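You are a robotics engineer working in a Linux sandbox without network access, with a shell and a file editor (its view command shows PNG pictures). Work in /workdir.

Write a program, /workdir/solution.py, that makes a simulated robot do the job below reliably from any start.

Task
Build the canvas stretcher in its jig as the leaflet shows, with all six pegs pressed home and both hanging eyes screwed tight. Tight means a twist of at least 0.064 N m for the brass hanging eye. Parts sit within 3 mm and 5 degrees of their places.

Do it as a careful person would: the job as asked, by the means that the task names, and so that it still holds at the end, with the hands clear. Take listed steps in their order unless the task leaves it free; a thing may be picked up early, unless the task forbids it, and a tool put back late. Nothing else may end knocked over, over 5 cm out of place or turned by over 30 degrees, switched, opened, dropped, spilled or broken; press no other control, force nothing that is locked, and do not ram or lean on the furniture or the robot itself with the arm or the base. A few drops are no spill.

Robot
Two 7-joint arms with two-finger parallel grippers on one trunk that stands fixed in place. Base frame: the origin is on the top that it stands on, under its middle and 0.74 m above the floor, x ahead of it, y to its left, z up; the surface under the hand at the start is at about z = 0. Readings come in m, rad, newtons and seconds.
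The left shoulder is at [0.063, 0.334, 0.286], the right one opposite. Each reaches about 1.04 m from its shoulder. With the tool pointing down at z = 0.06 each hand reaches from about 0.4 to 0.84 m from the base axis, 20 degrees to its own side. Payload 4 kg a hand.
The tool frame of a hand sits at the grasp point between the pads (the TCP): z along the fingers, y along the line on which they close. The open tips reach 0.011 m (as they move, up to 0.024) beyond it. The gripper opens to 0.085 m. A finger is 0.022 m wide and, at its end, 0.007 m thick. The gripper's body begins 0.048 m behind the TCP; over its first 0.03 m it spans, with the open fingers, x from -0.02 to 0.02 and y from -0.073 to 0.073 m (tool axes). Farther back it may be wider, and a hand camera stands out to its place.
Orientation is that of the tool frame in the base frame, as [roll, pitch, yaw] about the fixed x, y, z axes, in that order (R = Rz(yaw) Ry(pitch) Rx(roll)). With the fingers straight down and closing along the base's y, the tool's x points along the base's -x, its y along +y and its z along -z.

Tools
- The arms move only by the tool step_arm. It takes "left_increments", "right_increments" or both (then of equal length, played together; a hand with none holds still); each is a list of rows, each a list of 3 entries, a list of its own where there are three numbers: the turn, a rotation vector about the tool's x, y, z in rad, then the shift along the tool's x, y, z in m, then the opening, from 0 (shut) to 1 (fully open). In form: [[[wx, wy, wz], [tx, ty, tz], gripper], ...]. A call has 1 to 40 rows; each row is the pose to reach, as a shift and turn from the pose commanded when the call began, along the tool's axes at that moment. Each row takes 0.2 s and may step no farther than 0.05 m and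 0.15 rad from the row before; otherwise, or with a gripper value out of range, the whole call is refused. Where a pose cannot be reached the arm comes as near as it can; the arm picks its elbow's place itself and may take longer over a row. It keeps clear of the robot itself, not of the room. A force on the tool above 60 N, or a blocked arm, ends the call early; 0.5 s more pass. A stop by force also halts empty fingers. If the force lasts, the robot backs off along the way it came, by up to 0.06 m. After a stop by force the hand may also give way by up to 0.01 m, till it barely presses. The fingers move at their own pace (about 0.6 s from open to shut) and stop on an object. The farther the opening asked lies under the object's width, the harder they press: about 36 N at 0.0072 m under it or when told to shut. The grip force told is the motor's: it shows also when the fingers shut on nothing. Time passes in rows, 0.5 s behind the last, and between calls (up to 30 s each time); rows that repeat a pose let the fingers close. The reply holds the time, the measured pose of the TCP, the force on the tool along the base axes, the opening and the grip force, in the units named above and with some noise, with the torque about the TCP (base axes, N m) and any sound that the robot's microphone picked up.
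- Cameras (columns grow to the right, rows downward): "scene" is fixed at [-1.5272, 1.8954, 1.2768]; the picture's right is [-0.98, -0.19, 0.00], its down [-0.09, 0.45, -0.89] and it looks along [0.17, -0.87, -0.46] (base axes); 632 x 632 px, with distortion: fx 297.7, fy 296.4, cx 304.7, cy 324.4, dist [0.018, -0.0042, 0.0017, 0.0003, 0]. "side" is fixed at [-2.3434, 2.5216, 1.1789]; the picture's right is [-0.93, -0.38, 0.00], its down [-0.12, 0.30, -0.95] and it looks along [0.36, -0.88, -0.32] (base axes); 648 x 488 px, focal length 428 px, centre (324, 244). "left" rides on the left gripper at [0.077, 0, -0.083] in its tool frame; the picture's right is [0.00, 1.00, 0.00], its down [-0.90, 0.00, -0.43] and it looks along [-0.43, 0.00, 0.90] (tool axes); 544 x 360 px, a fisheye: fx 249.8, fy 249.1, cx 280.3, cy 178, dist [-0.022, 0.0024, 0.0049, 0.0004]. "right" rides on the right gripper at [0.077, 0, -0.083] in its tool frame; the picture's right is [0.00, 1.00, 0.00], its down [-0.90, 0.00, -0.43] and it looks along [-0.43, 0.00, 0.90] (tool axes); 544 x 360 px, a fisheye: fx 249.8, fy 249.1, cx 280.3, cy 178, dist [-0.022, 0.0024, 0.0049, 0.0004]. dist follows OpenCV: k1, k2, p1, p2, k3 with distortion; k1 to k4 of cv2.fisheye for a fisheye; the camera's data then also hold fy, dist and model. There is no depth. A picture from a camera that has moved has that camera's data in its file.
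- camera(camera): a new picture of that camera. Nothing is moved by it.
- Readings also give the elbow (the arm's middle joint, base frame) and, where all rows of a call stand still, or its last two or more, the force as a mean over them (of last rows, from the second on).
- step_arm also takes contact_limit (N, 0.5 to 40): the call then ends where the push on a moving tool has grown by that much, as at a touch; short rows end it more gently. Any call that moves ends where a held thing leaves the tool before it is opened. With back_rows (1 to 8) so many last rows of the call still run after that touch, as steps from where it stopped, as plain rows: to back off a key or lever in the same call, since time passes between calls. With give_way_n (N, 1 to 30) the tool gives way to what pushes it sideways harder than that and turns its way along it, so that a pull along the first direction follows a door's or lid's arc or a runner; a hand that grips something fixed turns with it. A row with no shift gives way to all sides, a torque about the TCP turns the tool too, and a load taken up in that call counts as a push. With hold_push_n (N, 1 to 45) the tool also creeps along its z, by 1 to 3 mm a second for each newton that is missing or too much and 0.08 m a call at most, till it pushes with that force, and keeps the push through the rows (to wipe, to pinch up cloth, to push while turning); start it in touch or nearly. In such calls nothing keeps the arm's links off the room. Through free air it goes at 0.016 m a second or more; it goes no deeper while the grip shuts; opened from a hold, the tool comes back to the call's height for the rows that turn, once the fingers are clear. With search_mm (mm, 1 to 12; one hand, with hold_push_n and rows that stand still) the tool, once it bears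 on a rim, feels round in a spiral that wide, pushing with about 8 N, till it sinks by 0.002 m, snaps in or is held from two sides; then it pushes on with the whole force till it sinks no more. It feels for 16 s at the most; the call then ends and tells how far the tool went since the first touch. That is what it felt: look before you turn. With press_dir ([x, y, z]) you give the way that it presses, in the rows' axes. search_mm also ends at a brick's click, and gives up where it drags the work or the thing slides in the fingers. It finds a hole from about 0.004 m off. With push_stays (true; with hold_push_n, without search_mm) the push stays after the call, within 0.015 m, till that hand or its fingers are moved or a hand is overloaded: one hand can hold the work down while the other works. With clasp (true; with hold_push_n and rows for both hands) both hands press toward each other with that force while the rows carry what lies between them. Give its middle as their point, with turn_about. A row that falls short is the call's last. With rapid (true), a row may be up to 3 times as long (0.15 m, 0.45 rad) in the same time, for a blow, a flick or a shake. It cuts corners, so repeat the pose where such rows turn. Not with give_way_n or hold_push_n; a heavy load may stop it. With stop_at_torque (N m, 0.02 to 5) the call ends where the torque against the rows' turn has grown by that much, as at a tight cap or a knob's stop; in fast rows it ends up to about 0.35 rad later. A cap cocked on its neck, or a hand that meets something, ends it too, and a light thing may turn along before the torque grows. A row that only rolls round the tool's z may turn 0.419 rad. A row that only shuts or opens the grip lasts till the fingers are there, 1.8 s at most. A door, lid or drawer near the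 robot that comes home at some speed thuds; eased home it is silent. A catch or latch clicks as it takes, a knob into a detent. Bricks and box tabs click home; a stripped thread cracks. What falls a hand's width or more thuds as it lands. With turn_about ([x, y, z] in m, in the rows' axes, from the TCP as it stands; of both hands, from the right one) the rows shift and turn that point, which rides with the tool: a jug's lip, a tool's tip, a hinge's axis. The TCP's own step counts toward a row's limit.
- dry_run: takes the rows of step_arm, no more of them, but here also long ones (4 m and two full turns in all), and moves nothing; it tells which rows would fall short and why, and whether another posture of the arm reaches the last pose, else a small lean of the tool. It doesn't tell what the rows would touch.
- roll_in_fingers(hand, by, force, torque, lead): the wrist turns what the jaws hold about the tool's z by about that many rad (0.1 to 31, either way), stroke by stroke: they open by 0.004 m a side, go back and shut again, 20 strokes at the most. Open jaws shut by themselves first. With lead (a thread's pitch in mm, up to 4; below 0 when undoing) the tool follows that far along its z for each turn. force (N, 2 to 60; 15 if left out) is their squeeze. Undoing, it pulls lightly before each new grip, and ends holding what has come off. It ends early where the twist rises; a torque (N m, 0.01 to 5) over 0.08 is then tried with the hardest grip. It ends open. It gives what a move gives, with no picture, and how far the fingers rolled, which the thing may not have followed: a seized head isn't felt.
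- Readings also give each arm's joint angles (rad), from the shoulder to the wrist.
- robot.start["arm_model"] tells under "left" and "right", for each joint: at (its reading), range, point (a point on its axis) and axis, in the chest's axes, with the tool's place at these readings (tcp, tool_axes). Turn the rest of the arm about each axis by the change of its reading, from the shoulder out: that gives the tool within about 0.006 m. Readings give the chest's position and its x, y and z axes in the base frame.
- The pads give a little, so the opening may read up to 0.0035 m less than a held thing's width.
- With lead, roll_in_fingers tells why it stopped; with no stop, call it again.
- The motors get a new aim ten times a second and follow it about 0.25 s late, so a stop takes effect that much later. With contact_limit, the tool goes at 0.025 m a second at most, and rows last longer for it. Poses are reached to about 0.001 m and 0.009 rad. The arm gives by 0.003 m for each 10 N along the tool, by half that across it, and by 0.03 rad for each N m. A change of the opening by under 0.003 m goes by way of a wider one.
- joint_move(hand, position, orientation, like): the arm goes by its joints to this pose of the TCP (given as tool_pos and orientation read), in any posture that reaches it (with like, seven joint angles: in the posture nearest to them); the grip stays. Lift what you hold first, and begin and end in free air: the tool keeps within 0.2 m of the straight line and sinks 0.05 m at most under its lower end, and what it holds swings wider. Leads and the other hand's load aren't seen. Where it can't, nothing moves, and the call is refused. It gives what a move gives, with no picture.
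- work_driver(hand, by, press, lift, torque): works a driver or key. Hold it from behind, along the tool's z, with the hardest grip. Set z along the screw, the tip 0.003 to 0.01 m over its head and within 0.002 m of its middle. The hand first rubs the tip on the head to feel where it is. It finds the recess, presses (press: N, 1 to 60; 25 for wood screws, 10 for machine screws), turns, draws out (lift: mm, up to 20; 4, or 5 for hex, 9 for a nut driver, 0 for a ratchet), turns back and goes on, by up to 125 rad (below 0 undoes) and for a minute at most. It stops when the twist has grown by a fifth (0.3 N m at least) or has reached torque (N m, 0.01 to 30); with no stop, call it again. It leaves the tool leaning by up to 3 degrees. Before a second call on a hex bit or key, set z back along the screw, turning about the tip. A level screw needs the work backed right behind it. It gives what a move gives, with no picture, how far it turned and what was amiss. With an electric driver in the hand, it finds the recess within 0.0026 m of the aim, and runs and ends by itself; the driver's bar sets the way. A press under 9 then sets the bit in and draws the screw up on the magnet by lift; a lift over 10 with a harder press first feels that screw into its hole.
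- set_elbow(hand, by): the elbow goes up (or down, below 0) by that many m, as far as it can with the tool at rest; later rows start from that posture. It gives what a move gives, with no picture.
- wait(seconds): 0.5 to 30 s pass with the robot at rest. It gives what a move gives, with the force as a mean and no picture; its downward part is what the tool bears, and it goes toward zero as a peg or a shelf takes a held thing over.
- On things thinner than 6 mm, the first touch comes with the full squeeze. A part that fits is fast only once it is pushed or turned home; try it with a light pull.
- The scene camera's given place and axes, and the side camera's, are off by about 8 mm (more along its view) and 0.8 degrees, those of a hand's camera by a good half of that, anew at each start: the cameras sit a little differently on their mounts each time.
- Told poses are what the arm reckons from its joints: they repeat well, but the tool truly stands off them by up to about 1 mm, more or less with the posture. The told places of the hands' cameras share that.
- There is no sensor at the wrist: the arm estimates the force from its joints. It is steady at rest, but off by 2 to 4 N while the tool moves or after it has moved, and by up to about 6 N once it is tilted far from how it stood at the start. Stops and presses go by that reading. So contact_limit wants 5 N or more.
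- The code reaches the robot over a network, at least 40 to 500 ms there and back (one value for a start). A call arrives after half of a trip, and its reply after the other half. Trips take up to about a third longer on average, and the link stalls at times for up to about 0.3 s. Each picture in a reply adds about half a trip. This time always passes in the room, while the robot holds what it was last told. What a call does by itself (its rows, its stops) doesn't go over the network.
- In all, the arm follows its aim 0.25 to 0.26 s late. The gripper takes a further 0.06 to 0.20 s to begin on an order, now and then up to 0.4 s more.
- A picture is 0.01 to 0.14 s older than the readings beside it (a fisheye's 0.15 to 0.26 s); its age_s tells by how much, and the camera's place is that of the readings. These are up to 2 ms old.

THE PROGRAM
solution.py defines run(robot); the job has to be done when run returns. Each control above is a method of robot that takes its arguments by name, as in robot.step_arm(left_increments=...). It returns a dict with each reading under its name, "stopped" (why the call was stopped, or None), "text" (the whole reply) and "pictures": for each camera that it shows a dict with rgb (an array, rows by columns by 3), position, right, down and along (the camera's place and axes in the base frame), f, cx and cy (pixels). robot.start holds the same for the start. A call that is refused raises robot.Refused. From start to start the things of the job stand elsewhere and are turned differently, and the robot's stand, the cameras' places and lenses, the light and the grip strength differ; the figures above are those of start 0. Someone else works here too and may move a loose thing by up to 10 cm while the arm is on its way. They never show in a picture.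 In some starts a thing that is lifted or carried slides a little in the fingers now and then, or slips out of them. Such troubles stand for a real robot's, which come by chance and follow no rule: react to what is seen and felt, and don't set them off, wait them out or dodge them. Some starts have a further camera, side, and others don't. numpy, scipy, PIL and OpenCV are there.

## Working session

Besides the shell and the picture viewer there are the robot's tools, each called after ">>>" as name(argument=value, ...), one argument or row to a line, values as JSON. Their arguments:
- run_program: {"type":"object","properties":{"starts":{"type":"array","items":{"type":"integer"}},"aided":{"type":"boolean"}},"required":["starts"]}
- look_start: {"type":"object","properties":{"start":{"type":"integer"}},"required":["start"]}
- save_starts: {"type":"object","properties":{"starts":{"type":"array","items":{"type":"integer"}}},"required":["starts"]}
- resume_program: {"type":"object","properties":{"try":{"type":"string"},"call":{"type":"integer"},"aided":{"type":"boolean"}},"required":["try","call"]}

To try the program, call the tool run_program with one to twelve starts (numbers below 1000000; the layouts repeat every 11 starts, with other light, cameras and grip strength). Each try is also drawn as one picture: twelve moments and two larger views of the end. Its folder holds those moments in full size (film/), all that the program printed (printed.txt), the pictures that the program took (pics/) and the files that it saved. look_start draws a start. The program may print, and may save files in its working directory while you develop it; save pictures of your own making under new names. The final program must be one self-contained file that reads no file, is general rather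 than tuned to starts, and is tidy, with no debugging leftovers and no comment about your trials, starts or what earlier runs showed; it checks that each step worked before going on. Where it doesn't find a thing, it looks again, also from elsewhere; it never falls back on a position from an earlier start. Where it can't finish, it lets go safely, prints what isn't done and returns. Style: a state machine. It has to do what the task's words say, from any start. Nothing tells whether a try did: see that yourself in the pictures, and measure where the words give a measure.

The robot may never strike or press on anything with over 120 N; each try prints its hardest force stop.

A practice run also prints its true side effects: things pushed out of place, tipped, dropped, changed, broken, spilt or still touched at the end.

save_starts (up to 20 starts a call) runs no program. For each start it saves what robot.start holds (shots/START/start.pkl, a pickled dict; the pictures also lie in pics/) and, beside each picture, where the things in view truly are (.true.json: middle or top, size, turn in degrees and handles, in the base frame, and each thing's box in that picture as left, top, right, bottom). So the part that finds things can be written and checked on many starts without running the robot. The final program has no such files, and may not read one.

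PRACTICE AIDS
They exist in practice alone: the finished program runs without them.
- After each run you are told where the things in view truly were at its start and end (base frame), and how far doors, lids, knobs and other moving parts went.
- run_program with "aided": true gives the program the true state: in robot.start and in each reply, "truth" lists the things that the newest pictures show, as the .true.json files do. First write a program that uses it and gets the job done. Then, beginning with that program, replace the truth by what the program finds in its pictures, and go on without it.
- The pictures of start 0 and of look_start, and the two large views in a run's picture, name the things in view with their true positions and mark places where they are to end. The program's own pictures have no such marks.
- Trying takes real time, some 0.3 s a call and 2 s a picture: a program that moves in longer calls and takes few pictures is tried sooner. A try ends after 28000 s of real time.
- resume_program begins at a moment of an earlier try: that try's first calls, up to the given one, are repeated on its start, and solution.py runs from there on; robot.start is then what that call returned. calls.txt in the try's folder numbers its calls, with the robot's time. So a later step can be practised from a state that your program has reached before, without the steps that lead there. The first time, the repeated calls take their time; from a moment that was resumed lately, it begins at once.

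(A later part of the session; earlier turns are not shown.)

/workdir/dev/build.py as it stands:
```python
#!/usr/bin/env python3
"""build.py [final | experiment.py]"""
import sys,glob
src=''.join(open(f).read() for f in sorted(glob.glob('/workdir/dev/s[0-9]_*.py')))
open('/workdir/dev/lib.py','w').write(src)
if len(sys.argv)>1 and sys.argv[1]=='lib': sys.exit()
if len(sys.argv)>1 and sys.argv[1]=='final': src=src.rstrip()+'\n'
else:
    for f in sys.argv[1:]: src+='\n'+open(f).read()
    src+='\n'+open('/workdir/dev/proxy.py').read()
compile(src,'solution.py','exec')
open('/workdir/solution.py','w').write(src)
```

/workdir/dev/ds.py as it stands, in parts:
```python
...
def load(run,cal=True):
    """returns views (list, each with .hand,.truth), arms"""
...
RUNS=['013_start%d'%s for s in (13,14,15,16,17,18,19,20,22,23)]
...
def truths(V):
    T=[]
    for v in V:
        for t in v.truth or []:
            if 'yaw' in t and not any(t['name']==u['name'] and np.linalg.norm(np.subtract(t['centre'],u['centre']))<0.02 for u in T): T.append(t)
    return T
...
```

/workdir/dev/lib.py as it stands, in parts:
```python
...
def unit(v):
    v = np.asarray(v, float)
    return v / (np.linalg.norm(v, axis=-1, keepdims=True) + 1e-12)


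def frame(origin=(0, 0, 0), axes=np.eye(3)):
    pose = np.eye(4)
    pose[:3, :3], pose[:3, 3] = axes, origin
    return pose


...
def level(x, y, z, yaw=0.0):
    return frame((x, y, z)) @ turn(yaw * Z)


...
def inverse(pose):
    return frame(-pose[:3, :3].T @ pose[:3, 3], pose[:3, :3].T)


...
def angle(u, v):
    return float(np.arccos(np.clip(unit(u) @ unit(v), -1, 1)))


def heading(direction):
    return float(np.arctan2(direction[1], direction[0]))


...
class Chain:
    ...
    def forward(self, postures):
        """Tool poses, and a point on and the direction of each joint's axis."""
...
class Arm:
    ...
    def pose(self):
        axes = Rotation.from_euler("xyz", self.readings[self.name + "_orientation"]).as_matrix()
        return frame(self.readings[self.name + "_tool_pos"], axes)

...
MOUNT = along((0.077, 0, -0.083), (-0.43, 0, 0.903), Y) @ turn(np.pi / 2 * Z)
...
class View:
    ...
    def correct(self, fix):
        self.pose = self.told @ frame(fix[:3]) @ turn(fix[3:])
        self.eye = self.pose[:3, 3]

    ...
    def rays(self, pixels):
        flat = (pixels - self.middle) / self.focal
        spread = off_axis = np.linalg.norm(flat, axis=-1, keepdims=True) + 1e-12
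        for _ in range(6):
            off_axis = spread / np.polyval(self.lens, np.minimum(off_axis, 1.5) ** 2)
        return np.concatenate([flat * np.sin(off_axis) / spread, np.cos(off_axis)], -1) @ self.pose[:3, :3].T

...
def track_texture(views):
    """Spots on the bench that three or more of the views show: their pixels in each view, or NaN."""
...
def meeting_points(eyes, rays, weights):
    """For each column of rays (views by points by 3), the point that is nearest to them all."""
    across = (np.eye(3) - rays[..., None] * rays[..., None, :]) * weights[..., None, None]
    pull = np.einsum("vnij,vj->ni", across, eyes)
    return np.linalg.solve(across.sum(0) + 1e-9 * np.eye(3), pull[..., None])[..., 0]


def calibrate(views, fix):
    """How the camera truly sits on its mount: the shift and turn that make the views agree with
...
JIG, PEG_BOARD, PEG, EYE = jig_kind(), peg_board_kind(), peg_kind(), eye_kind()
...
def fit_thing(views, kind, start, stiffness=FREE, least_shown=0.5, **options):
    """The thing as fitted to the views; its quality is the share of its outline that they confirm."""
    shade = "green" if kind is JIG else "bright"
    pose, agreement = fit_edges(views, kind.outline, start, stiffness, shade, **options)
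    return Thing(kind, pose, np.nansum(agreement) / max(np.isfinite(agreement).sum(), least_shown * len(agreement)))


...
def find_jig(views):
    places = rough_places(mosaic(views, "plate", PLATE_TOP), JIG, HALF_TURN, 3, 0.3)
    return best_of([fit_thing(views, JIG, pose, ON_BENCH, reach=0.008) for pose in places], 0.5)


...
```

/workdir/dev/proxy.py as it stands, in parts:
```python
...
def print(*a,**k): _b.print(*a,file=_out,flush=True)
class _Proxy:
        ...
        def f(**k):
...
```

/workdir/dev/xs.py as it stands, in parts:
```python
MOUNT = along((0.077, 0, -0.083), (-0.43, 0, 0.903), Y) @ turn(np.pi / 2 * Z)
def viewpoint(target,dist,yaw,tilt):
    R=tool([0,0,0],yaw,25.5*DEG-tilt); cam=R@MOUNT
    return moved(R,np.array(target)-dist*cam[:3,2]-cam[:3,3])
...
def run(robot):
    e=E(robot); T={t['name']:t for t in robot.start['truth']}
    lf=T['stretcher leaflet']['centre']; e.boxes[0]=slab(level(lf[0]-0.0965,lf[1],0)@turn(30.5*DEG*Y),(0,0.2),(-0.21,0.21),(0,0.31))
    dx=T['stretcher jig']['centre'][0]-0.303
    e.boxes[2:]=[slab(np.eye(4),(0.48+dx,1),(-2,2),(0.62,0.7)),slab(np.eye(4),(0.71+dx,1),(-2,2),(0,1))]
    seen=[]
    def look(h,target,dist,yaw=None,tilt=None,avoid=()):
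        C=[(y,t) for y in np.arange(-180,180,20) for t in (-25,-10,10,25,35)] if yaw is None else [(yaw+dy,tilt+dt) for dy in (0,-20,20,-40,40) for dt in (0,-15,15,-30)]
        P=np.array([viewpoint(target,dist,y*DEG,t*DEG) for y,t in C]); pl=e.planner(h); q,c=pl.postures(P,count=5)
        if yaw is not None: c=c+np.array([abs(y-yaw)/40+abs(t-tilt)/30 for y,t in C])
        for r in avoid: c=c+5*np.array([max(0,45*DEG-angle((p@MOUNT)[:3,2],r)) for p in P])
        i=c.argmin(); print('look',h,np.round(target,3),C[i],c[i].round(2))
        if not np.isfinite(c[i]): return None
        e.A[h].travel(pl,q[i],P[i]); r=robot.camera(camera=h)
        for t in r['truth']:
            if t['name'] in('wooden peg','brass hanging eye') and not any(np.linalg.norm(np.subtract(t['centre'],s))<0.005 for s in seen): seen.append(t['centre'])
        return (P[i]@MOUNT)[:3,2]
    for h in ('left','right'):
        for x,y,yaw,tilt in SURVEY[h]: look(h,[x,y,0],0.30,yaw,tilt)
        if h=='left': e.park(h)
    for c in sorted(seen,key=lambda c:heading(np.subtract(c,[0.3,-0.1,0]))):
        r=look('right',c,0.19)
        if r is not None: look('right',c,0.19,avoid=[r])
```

View /tmp/m.png

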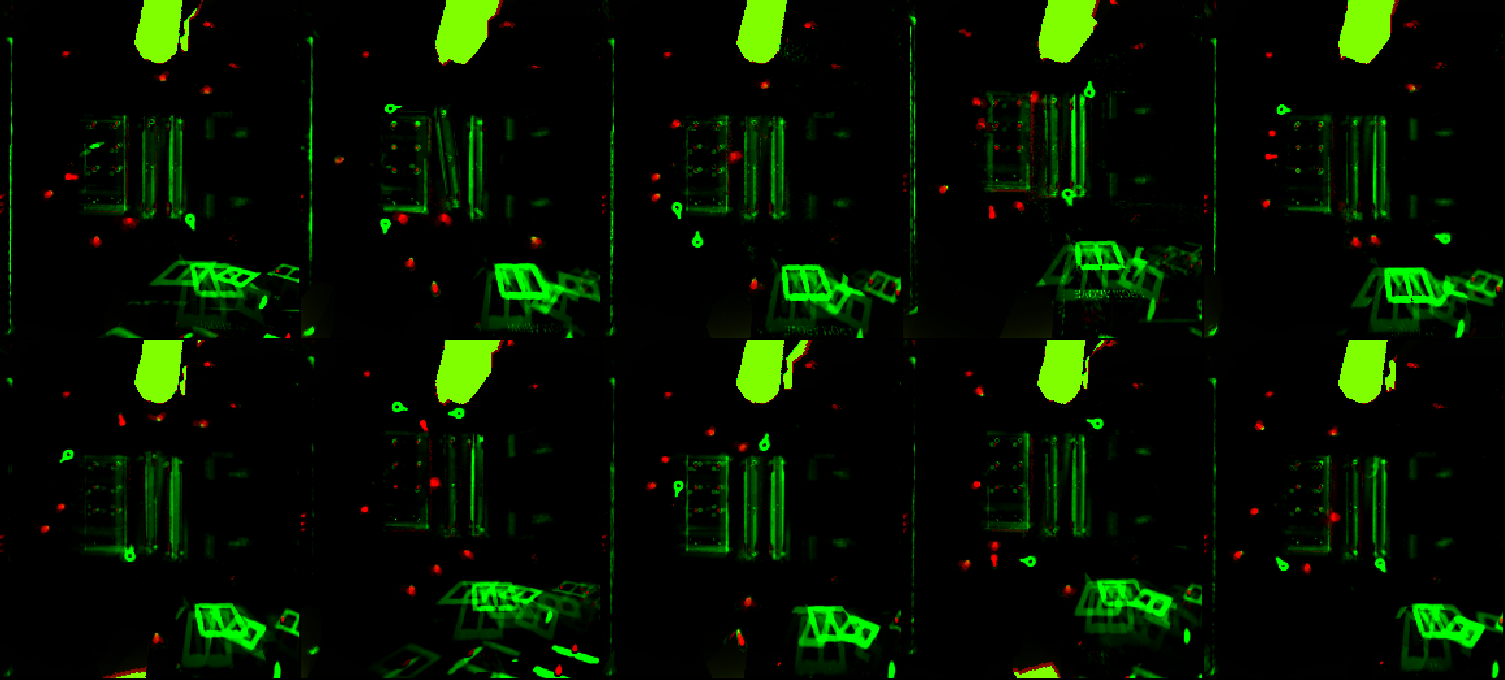

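```bash
cd /workdir; cat > /tmp/t6.py <<'EOF'
from ds import *
for run in (RUNS[5],RUNS[4],RUNS[9]):
    V,arms=load(run); vs=[v for v in V if v.hand=='left']; T=truths(V); jx=[t for t in T if 'jig' in t['name']][0]['centre'][0]
    tr=track_texture(vs); seen=np.isfinite(tr[...,0])*1.0
    print(run); print(np.int32(seen@seen.T))
    eyes=np.array([v.eye for v in vs]); rays=np.array([v.rays(np.nan_to_num(p)) for v,p in zip(vs,tr)]); P=meeting_points(eyes,rays,seen)
    e=np.linalg.norm(unit(P-eyes[:,None])-rays,axis=-1)*250
    for v,a,s in zip(vs,e,seen):
        j=fit_thing([v],JIG,level(jx,-0.06,0),np.array([3,3,1e5,1e5,1e5,3]),reach=0.008,least_shown=0.1)
        print('  yaw',round(np.degrees(heading(v.pose[:3,0]))-90),'res',np.median(a[s>0]).round(2),'z',np.percentile(P[s>0,2],[15,30]).round(4),'jig',(j.pose[:2,3]*1e3-[jx*1e3,-60]).round(1),j.quality.round(2))
EOF
dev/py /tmp/t6.py
```

```text
013_start18
[[188  58 101  62  85 115  92]
 [ 58 149  36   2  91 116 114]
 [101  36 187  70 130  57 111]
 [ 62   2  70 117  94  24  65]
 [ 85  91 130  94 269 135 214]
 [115 116  57  24 135 210 157]
 [ 92 114 111  65 214 157 273]]
  yaw 0 res 0.33 z [0.0013 0.0022] jig [ 1.  -4.8] 1.0
  yaw 0 res 0.18 z [0.0008 0.0011] jig [ 1.1 -4.4] 0.7
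  yaw -20 res 0.76 z [0.001  0.0016] jig [ 0.8 -5.8] 0.95
  yaw -80 res 0.85 z [0.0011 0.0014] jig [-0.2 -5.8] 0.93
  yaw -120 res 0.41 z [0.001  0.0012] jig [ 1.6 -5.5] 0.63
  yaw -60 res 0.31 z [0.001  0.0012] jig [-0.6 -3.5] 0.97
  yaw 10 res 0.36 z [0.001  0.0012] jig [-0.5 -4.2] 1.0
013_start17
[[324  71 227 138 188 213 179]
 [ 71 143  32   4  61 108  98]
 [227  32 297 157 199 153 196]
 [138   4 157 204 167  98 134]
 [188  61 199 167 323 203 235]
 [213 108 153  98 203 302 202]
 [179  98 196 134 235 202 328]]
  yaw 0 res 0.28 z [-0.0004  0.0004] jig [-1.7  0.2] 1.0
  yaw 0 res 0.42 z [-0.0008 -0.0003] jig [-2.9 -1. ] 0.92
  yaw 20 res 0.33 z [-0.0006  0.0004] jig [-2.   0.3] 0.98
  yaw -81 res 0.34 z [-0.0006 -0.0002] jig [-2.3  2.3] 0.96
  yaw -120 res 0.36 z [-0.0004  0.0001] jig [-2.1  0.5] 1.0
  yaw -60 res 0.43 z [-0.0003  0.0001] jig [-2.1  0.9] 1.0
  yaw 10 res 0.3 z [-0.0003  0.0003] jig [-3.5 -0.7] 0.99
013_start23
[[264  92 132 112 136 179 141]
 [ 92 139  62  13  43 110 108]
 [132  62 213  77 109 106 106]
 [112  13  77 160 114  58  92]
 [136  43 109 114 206 111 124]
 [179 110 106  58 111 224 136]
 [141 108 106  92 124 136 232]]
  yaw 0 res 0.34 z [0.0004 0.0011] jig [1.9 1.3] 1.0
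  yaw 0 res 0.37 z [0.     0.0007] jig [2.1 2.2] 0.96
  yaw -20 res 0.27 z [0.0002 0.0011] jig [1.  1.5] 0.98
  yaw -80 res 0.18 z [0.0002 0.0006] jig [2.3 1.8] 0.9
  yaw -120 res 0.3 z [0.0006 0.0015] jig [3.2 1.8] 0.93
  yaw -60 res 0.53 z [0.0005 0.0015] jig [2.  2.9] 1.0
  yaw 10 res 0.36 z [0.0003 0.0007] jig [1.3 1.4] 1.0
```

```bash
cd /workdir; cat > /tmp/t7.py <<'EOF'
from ds import *
for run in (RUNS[5],RUNS[4],RUNS[0]):
    L=pickle.load(open(f'/workdir/runs/{run}/log.pkl','rb')); out=[]
    for (n0,k0,r0),(n,k,r) in zip(L,L[1:]):
        if n=='camera':
            h=k['camera']; T=frame(r0[h+'_tool_pos'],Rotation.from_euler('xyz',r0[h+'_orientation']).as_matrix())@MOUNT; p=r['pictures'][h]
            out.append((np.linalg.norm(T[:3,3]-p['position'])*1e3,np.degrees(angle(T[:3,2],p['along'])),p['age_s']))
    print(run,np.round(out[:8],2).tolist(),[ (k,v) for k,v in r.items() if k not in('pictures','truth','state')])
    print(open(f'/workdir/runs/{run}/calls.txt').read().split('\n')[:6])
def ba(vs,arm,postures,use):
    tr=track_texture(vs); seen=np.isfinite(tr[...,0])*1.0; w=seen.copy(); tr=np.nan_to_num(tr)
    base=[(v.told.copy(),v.focal.copy(),v.middle.copy(),v.lens.copy()) for v in vs]; P0=arm.chain.forward(postures)[0]
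    def mis(x):
        P1=arm.chain.forward(postures+x[11:18]*use[1])[0]
        for v,b,p0,p1 in zip(vs,base,P0,P1):
            v.told=p1@inverse(p0)@b[0]; v.focal=b[1]*(1+x[6:8]*use[0]); v.middle=b[2]+250*x[8:10]*use[0]; v.lens=b[3]+np.array([0,0,0,x[10]*use[0],0]); v.correct(x[:6])
        eyes=np.array([v.eye for v in vs]); rays=np.array([v.rays(p) for v,p in zip(vs,tr)]); P=meeting_points(eyes,rays,w)
        return (unit(P-eyes[:,None])-rays)*250,P
    x=np.r_[arm.camera_fix,np.zeros(12)]
    for sc in (1,0.7,.5,.5):
        x=least_squares(lambda x:np.r_[(mis(x)[0]*np.sqrt(w)[...,None]).ravel(),x[6:]*300],x,x_scale=0.001,max_nfev=3).x
        e,P=mis(x); w=seen/(1+(e**2).sum(-1)/sc**2)**2
    print('  ',use,'res',np.median(np.linalg.norm(e,axis=-1)[seen>0]).round(3),'fix',(x[:3]*1e3).round(1),np.degrees(x[3:6]).round(2),'lens',x[6:11].round(4) if use[0] else '','q',np.degrees(x[11:]).round(2) if use[1] else '','z',np.percentile(P[w.sum(0)>2,2],20).round(4))
    for v,b in zip(vs,base): v.told,v.focal,v.middle,v.lens=b; v.correct(arm.camera_fix)
for run in (RUNS[5],RUNS[0]):
    V,arms=load(run); L=pickle.load(open(f'/workdir/runs/{run}/log.pkl','rb'))
    for h in('left','right'):
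        vs=[v for v in V if v.hand==h and not v.start][:12]; Q=np.array([r['state'][h+'_joint angles'] for n,k,r in L if n=='camera' and k['camera']==h])[:12]
        print(run,h)
        for use in ((0,0),(1,0),(0,1)): ba(vs,arms[h],Q,use)
EOF
dev/py /tmp/t7.py
```

```text
013_start18 [[1.5, 0.12, 0.19], [1.86, 0.05, 0.2], [1.69, 0.17, 0.19], [1.41, 0.13, 0.17], [1.31, 0.16, 0.18], [1.76, 0.0, 0.19], [1.2, 0.11, 0.21], [1.07, 0.14, 0.19]] [('stopped', None), ('text', 'taken'), ('taken', '')]
['1 1.8 s joint_move', '2 1.8 s camera', '3 5.7 s joint_move', '4 5.8 s camera', '5 18.4 s joint_move', '6 18.5 s camera']
013_start17 [[1.81, 0.12, 0.22], [1.5, 0.14, 0.23], [1.47, 0.1, 0.23], [1.49, 0.04, 0.23], [1.36, 0.05, 0.25], [1.38, 0.05, 0.23], [1.32, 0.06, 0.19], [1.08, 0.1, 0.18]] [('stopped', None), ('text', 'taken'), ('taken', '')]
['1 1.8 s joint_move', '2 1.9 s camera', '3 4.6 s joint_move', '4 4.7 s camera', '5 16.7 s joint_move', '6 16.8 s camera']
013_start13 [[1.6, 0.12, 0.23], [1.69, 0.11, 0.25], [1.27, 0.18, 0.23], [1.38, 0.13, 0.23], [1.78, 0.19, 0.23], [1.55, 0.03, 0.24], [0.92, 0.05, 0.22], [0.99, 0.06, 0.23]] [('stopped', None), ('text', 'taken'), ('taken', '')]
['1 2.8 s joint_move', '2 3.0 s camera', '3 6.3 s joint_move', '4 6.5 s camera', '5 18.9 s joint_move', '6 19.1 s camera']
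013_start18 left
   (0, 0) res 0.199 fix [-2.4 -2.1  5.3] [-0.35  0.07 -0.07] lens  q  z 0.0018
   (1, 0) res 0.214 fix [-2.7 -1.7  5.1] [-0.31  0.13 -0.07] lens [ 0.0007 -0.0002  0.0003  0.0005  0.0007] q  z 0.0019
   (0, 1) res 0.097 fix [-0.3 -2.4  7.9] [-0.3  -0.06  0.09] lens  q [ 0.   -0.08  0.08  0.15 -0.15 -0.05 -0.  ] z 0.0009
013_start18 right
   (0, 0) res 0.271 fix [ 1.6 -1.  -7.9] [0.1  0.31 0.03] lens  q  z -0.0002
   (1, 0) res 0.274 fix [ 1.5 -0.7 -7.7] [0.11 0.42 0.04] lens [-0.0015  0.0007  0.0013  0.0009  0.0009] q  z -0.0003
   (0, 1) res 0.233 fix [ 1.8 -0.  -7.5] [0.12 0.2  0.06] lens  q [-0.   -0.15  0.21  0.22  0.06 -0.01  0.  ] z 0.001
013_start13 left
   (0, 0) res 0.153 fix [-0.7  1.7  4.8] [ 0.1  -0.2   0.54] lens  q  z 0.0007
   (1, 0) res 0.153 fix [-0.8  1.7  5.1] [ 0.19 -0.24  0.53] lens [-0.0011 -0.0014 -0.0007 -0.0015  0.0006] q  z 0.0008
   (0, 1) res 0.111 fix [-0.6  1.7  5.1] [ 0.19 -0.24  0.6 ] lens  q [ 0.   -0.05  0.04  0.09 -0.03 -0.12  0.  ] z -0.0002
013_start13 right
   (0, 0) res 0.221 fix [-0.3 -0.3  1.5] [-0.27 -0.16 -0.1 ] lens  q  z -0.0
   (1, 0) res 0.219 fix [-0.2 -0.4  1.5] [-0.2  -0.08 -0.1 ] lens [ 0.0006  0.0005  0.0015 -0.0013 -0.001 ] q  z -0.0
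   (0, 1) res 0.189 fix [ 0.1 -0.5  1.9] [-0.19 -0.15 -0.1 ] lens  q [-0.   -0.07  0.1  -0.02 -0.   -0.04 -0.  ] z -0.0007
```

```bash
cd /workdir; python3 - <<'EOF'
s=open('dev/xs.py').read()
s=s[s.index('SURVEY='):]
s=s.replace("r=robot.camera(camera=h)\n","robot.camera(camera=h); robot.wait(seconds=0.5); robot.camera(camera=h); robot.wait(seconds=1); r=robot.camera(camera=h)\n")
s=s.replace("for h in ('left','right'):","for h in ('left',):")
s=s[:s.index("    for c in sorted(seen")]
s=s.replace("viewpoint(target,dist","viewpoint(np.array(target),dist")
open('dev/xs2.py','w').write(s)
EOF
python3 dev/build.py dev/xbase.py dev/xs2.py
```

```text
(no output)
```

>>> run_program(
  starts=[18],
  aided=true,
)

```text
start 18: the program ran to its end; ended at 49 s after 37 calls; force stops 0; side effects: none; picture: runs/014_start18/film.png
truly, at the start (base frame, m): long stretcher bar middle [0.367, 0.319, 0.015], turned -7.0 degrees; long stretcher bar middle [0.359, 0.256, 0.015], turned -7.0 degrees; narrow cross brace middle [0.351, 0.192, 0.015], turned -7.0 degrees; short stretcher bar middle [0.353, -0.288, 0.015], turned 0.0 degrees; short stretcher bar middle [0.34, -0.345, 0.015], turned 0.0 degrees; wooden peg middle [0.15, -0.324, 0.014], turned -129.0 degrees; wooden peg middle [0.351, -0.55, 0.014], turned -3.0 degrees; wooden peg middle [0.164, -0.224, 0.014], turned 175.0 degrees; wooden peg middle [0.151, -0.414, 0.008], turned -74.0 degrees; wooden peg middle [0.648, -0.333, 0.014], turned -170.0 degrees; wooden peg middle [0.4, -0.586, 0.014], turned 91.0 degrees; brass hanging eye middle [0.457, -0.392, 0.01], turned 79.0 degrees; brass hanging eye middle [0.236, -0.542, 0.004], turned -135.0 degrees; stretcher jig middle [0.353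, -0.06, 0.013], turned -90.0 degrees; stretcher leaflet middle [0.643, -0.06, 0.133], turned -90.0 degrees; peg board middle [0.353, -0.385, 0.013], turned -90.0 degrees
truly, at the end (base frame, m): long stretcher bar middle [0.367, 0.319, 0.015], turned -7.0 degrees; long stretcher bar middle [0.359, 0.256, 0.015], turned -7.0 degrees; narrow cross brace middle [0.351, 0.192, 0.015], turned -7.0 degrees; short stretcher bar middle [0.353, -0.288, 0.015], turned 0.0 degrees; short stretcher bar middle [0.34, -0.345, 0.015], turned 0.0 degrees; wooden peg middle [0.15, -0.324, 0.014], turned -129.0 degrees; wooden peg middle [0.351, -0.55, 0.014], turned -3.0 degrees; wooden peg middle [0.164, -0.224, 0.014], turned 175.0 degrees; wooden peg middle [0.151, -0.414, 0.008], turned -74.0 degrees; wooden peg middle [0.648, -0.333, 0.014], turned -170.0 degrees; wooden peg middle [0.4, -0.586, 0.014], turned 91.0 degrees; brass hanging eye middle [0.457, -0.392, 0.01], turned 79.0 degrees; brass hanging eye middle [0.236, -0.542, 0.004], turned -135.0 degrees; peg board middle [0.353, -0.385, 0.013], turned -90.0 degrees; bar board middle [0.359, 0.256, 0.003], turned -97.0 degrees; basket middle [0.283, -0.86, 0.03], turned -90.0 degrees
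```

```bash
cd /workdir; cat > /tmp/t8.py <<'EOF'
from ds import *
V,arms=load('014_start18',False); vs=[v for v in V if not v.start]
for i in range(0,len(vs),3):
    g=[np.uint8(np.clip(v.rgb.mean(2),0,255)) for v in vs[i:i+3]]
    p=cv2.goodFeaturesToTrack(g[2],200,0.01,8,mask=np.uint8(vs[i].free))
    print([np.median(cv2.calcOpticalFlowPyrLK(g[2],g[k],p,None)[0]-p,0)[0].round(2) for k in (0,1)],[((vs[i+k].eye-vs[i+2].eye)*1e3).round(1) for k in (0,1)])
for k in range(3):
    S=vs[k::3]; f=calibrate(S,np.zeros(6)); j=find_jig(S); print((f[:3]*1e3).round(1),np.degrees(f[3:]).round(2),j.pose[:3,3].round(4),j.quality)
EOF
dev/py /tmp/t8.py | sed 's/array//g; s/, dtype=float32//g'
```

```text
[([-0.39,  0.53]), ([ 0.  , -0.03])] [([-0.3,  0.1, -0.3]), ([0. , 0. , 0.1])]
[([-0.04,  0.28]), ([0.03, 0.02])] [([-0.1,  0.3,  0.1]), ([0., 0., 0.])]
[([-0.07,  0.02]), ([-0.01,  0.02])] [([0., 0., 0.]), ([ 0. , -0.1,  0. ])]
[([-0.2 , -0.06]), ([0.03, 0.06])] [([0., 0., 0.]), ([0., 0., 0.])]
[([-0.1,  0.1]), ([ 0.  , -0.03])] [([-0.1, -0.2, -0.1]), ([0. , 0. , 0.1])]
[([-0.14,  0.24]), ([-0.03, -0.01])] [([-0.1,  0.1,  0.2]), ([0., 0., 0.])]
[-1.6 -1.7  7.9] [-0.26  0.05 -0.06] [ 0.3542 -0.0636  0.0009] 0.9340476190476189
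[-2.7 -1.7  7.7] [-0.28  0.16 -0.12] [ 0.354  -0.0639  0.0007] 0.9138095238095238
[-2.7 -1.7  7.7] [-0.26  0.17 -0.12] [ 0.354  -0.064   0.0007] 0.9096428571428572
```

```bash
cd /workdir && ls && ls dev && cat dev/s1_geometry.py
```

```text
dev
pics
runs
shots
solution.py
start0
base.py
build.py
cal0.py
ds.py
lib.py
mont.py
proxy.py
py
s1_geometry.py
s2_arm.py
s3_camera.py
s4_shapes.py
s5_finders.py
vis0.py
x1.py
x2.py
x3.py
x4.py
xbase.py
xs.py
xs2.py
"""Builds the canvas stretcher in its jig: long bars, short bars, brace, six pegs, two hanging eyes.

The job is a state machine (class Job, at the end). It rests on three layers: a model of the arms
that plans clear paths, hand cameras that calibrate themselves, and finders that fit the shapes of
the parts to the pictures. Lengths are in metres, angles in radians, poses are 4 x 4 matrices.
"""
import itertools
from dataclasses import dataclass, field

import cv2
import numpy as np
from scipy.ndimage import gaussian_filter1d, maximum_filter
from scipy.optimize import least_squares
from scipy.spatial.transform import Rotation

# ------------------------------------------------------------------------------------- geometry

X, Y, Z = np.eye(3)
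DEG = np.pi / 180


def unit(v):
    v = np.asarray(v, float)
    return v / (np.linalg.norm(v, axis=-1, keepdims=True) + 1e-12)


def frame(origin=(0, 0, 0), axes=np.eye(3)):
    pose = np.eye(4)
    pose[:3, :3], pose[:3, 3] = axes, origin
    return pose


def turn(rotvec):
    return frame(axes=Rotation.from_rotvec(rotvec).as_matrix())


def level(x, y, z, yaw=0.0):
    return frame((x, y, z)) @ turn(yaw * Z)


def along(origin, z_axis, y_hint):
    """The frame at origin with this z axis, and its y axis as near to the hint as it can be."""
    z = unit(z_axis)
    x = unit(np.cross(y_hint, z))
    return frame(origin, np.array([x, np.cross(z, x), z]).T)


def inverse(pose):
    return frame(-pose[:3, :3].T @ pose[:3, 3], pose[:3, :3].T)


def apply(pose, points):
    return np.asarray(points, float) @ pose[:3, :3].T + pose[:3, 3]


def moved(pose, offset):
    """The pose shifted along the base axes."""
    return frame(offset) @ pose


def rotvec_of(axes):
    return Rotation.from_matrix(axes).as_rotvec()


def between(a, b, t):
    """The pose at the share t of the straight way from a to b."""
    step = inverse(a) @ b
    return a @ frame(t * step[:3, 3]) @ turn(t * rotvec_of(step[:3, :3]))


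def distance(a, b):
    return float(np.linalg.norm(a[:3, 3] - b[:3, 3]))


def angle(u, v):
    return float(np.arccos(np.clip(unit(u) @ unit(v), -1, 1)))


def heading(direction):
    return float(np.arctan2(direction[1], direction[0]))


def compass(yaw):
    return np.array([np.cos(yaw), np.sin(yaw), 0.0])


def grid(*values):
    return np.array(list(itertools.product(*values)), float)


@dataclass(eq=False)
class Box:
    pose: np.ndarray
    half: tuple

    def distance(self, points):
        """Signed distance of the points from the box."""
        out = np.abs((points - self.pose[:3, 3]) @ self.pose[:3, :3]) - self.half
        return np.linalg.norm(np.maximum(out, 0), axis=-1) + np.minimum(out.max(-1), 0)

    def hides(self, eye, points):
        """Which of the sight lines from the eye to the points pass through the box."""
        start, half = (eye - self.pose[:3, 3]) @ self.pose[:3, :3], np.array(self.half) - 0.001
        way = (points - eye) @ self.pose[:3, :3] + 1e-12
        shares = np.sort([(-half - start) / way, (half - start) / way], 0)
        enter, leave = shares[0].max(-1), shares[1].min(-1)
        return (enter < leave) & (enter < 1) & (leave > 0)

    def corners(self):
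        return apply(self.pose, grid(*[(-h, h) for h in self.half]))


def slab(pose, xs, ys, zs):
    """The box that spans these ranges in the axes of the pose."""
    spans = np.array([xs, ys, zs], float)
    return Box(pose @ frame(spans.mean(1)), np.abs(spans[:, 1] - spans[:, 0]) / 2)


class Trouble(Exception):
    """A step did not work; the state machine looks again and decides what comes next."""
```

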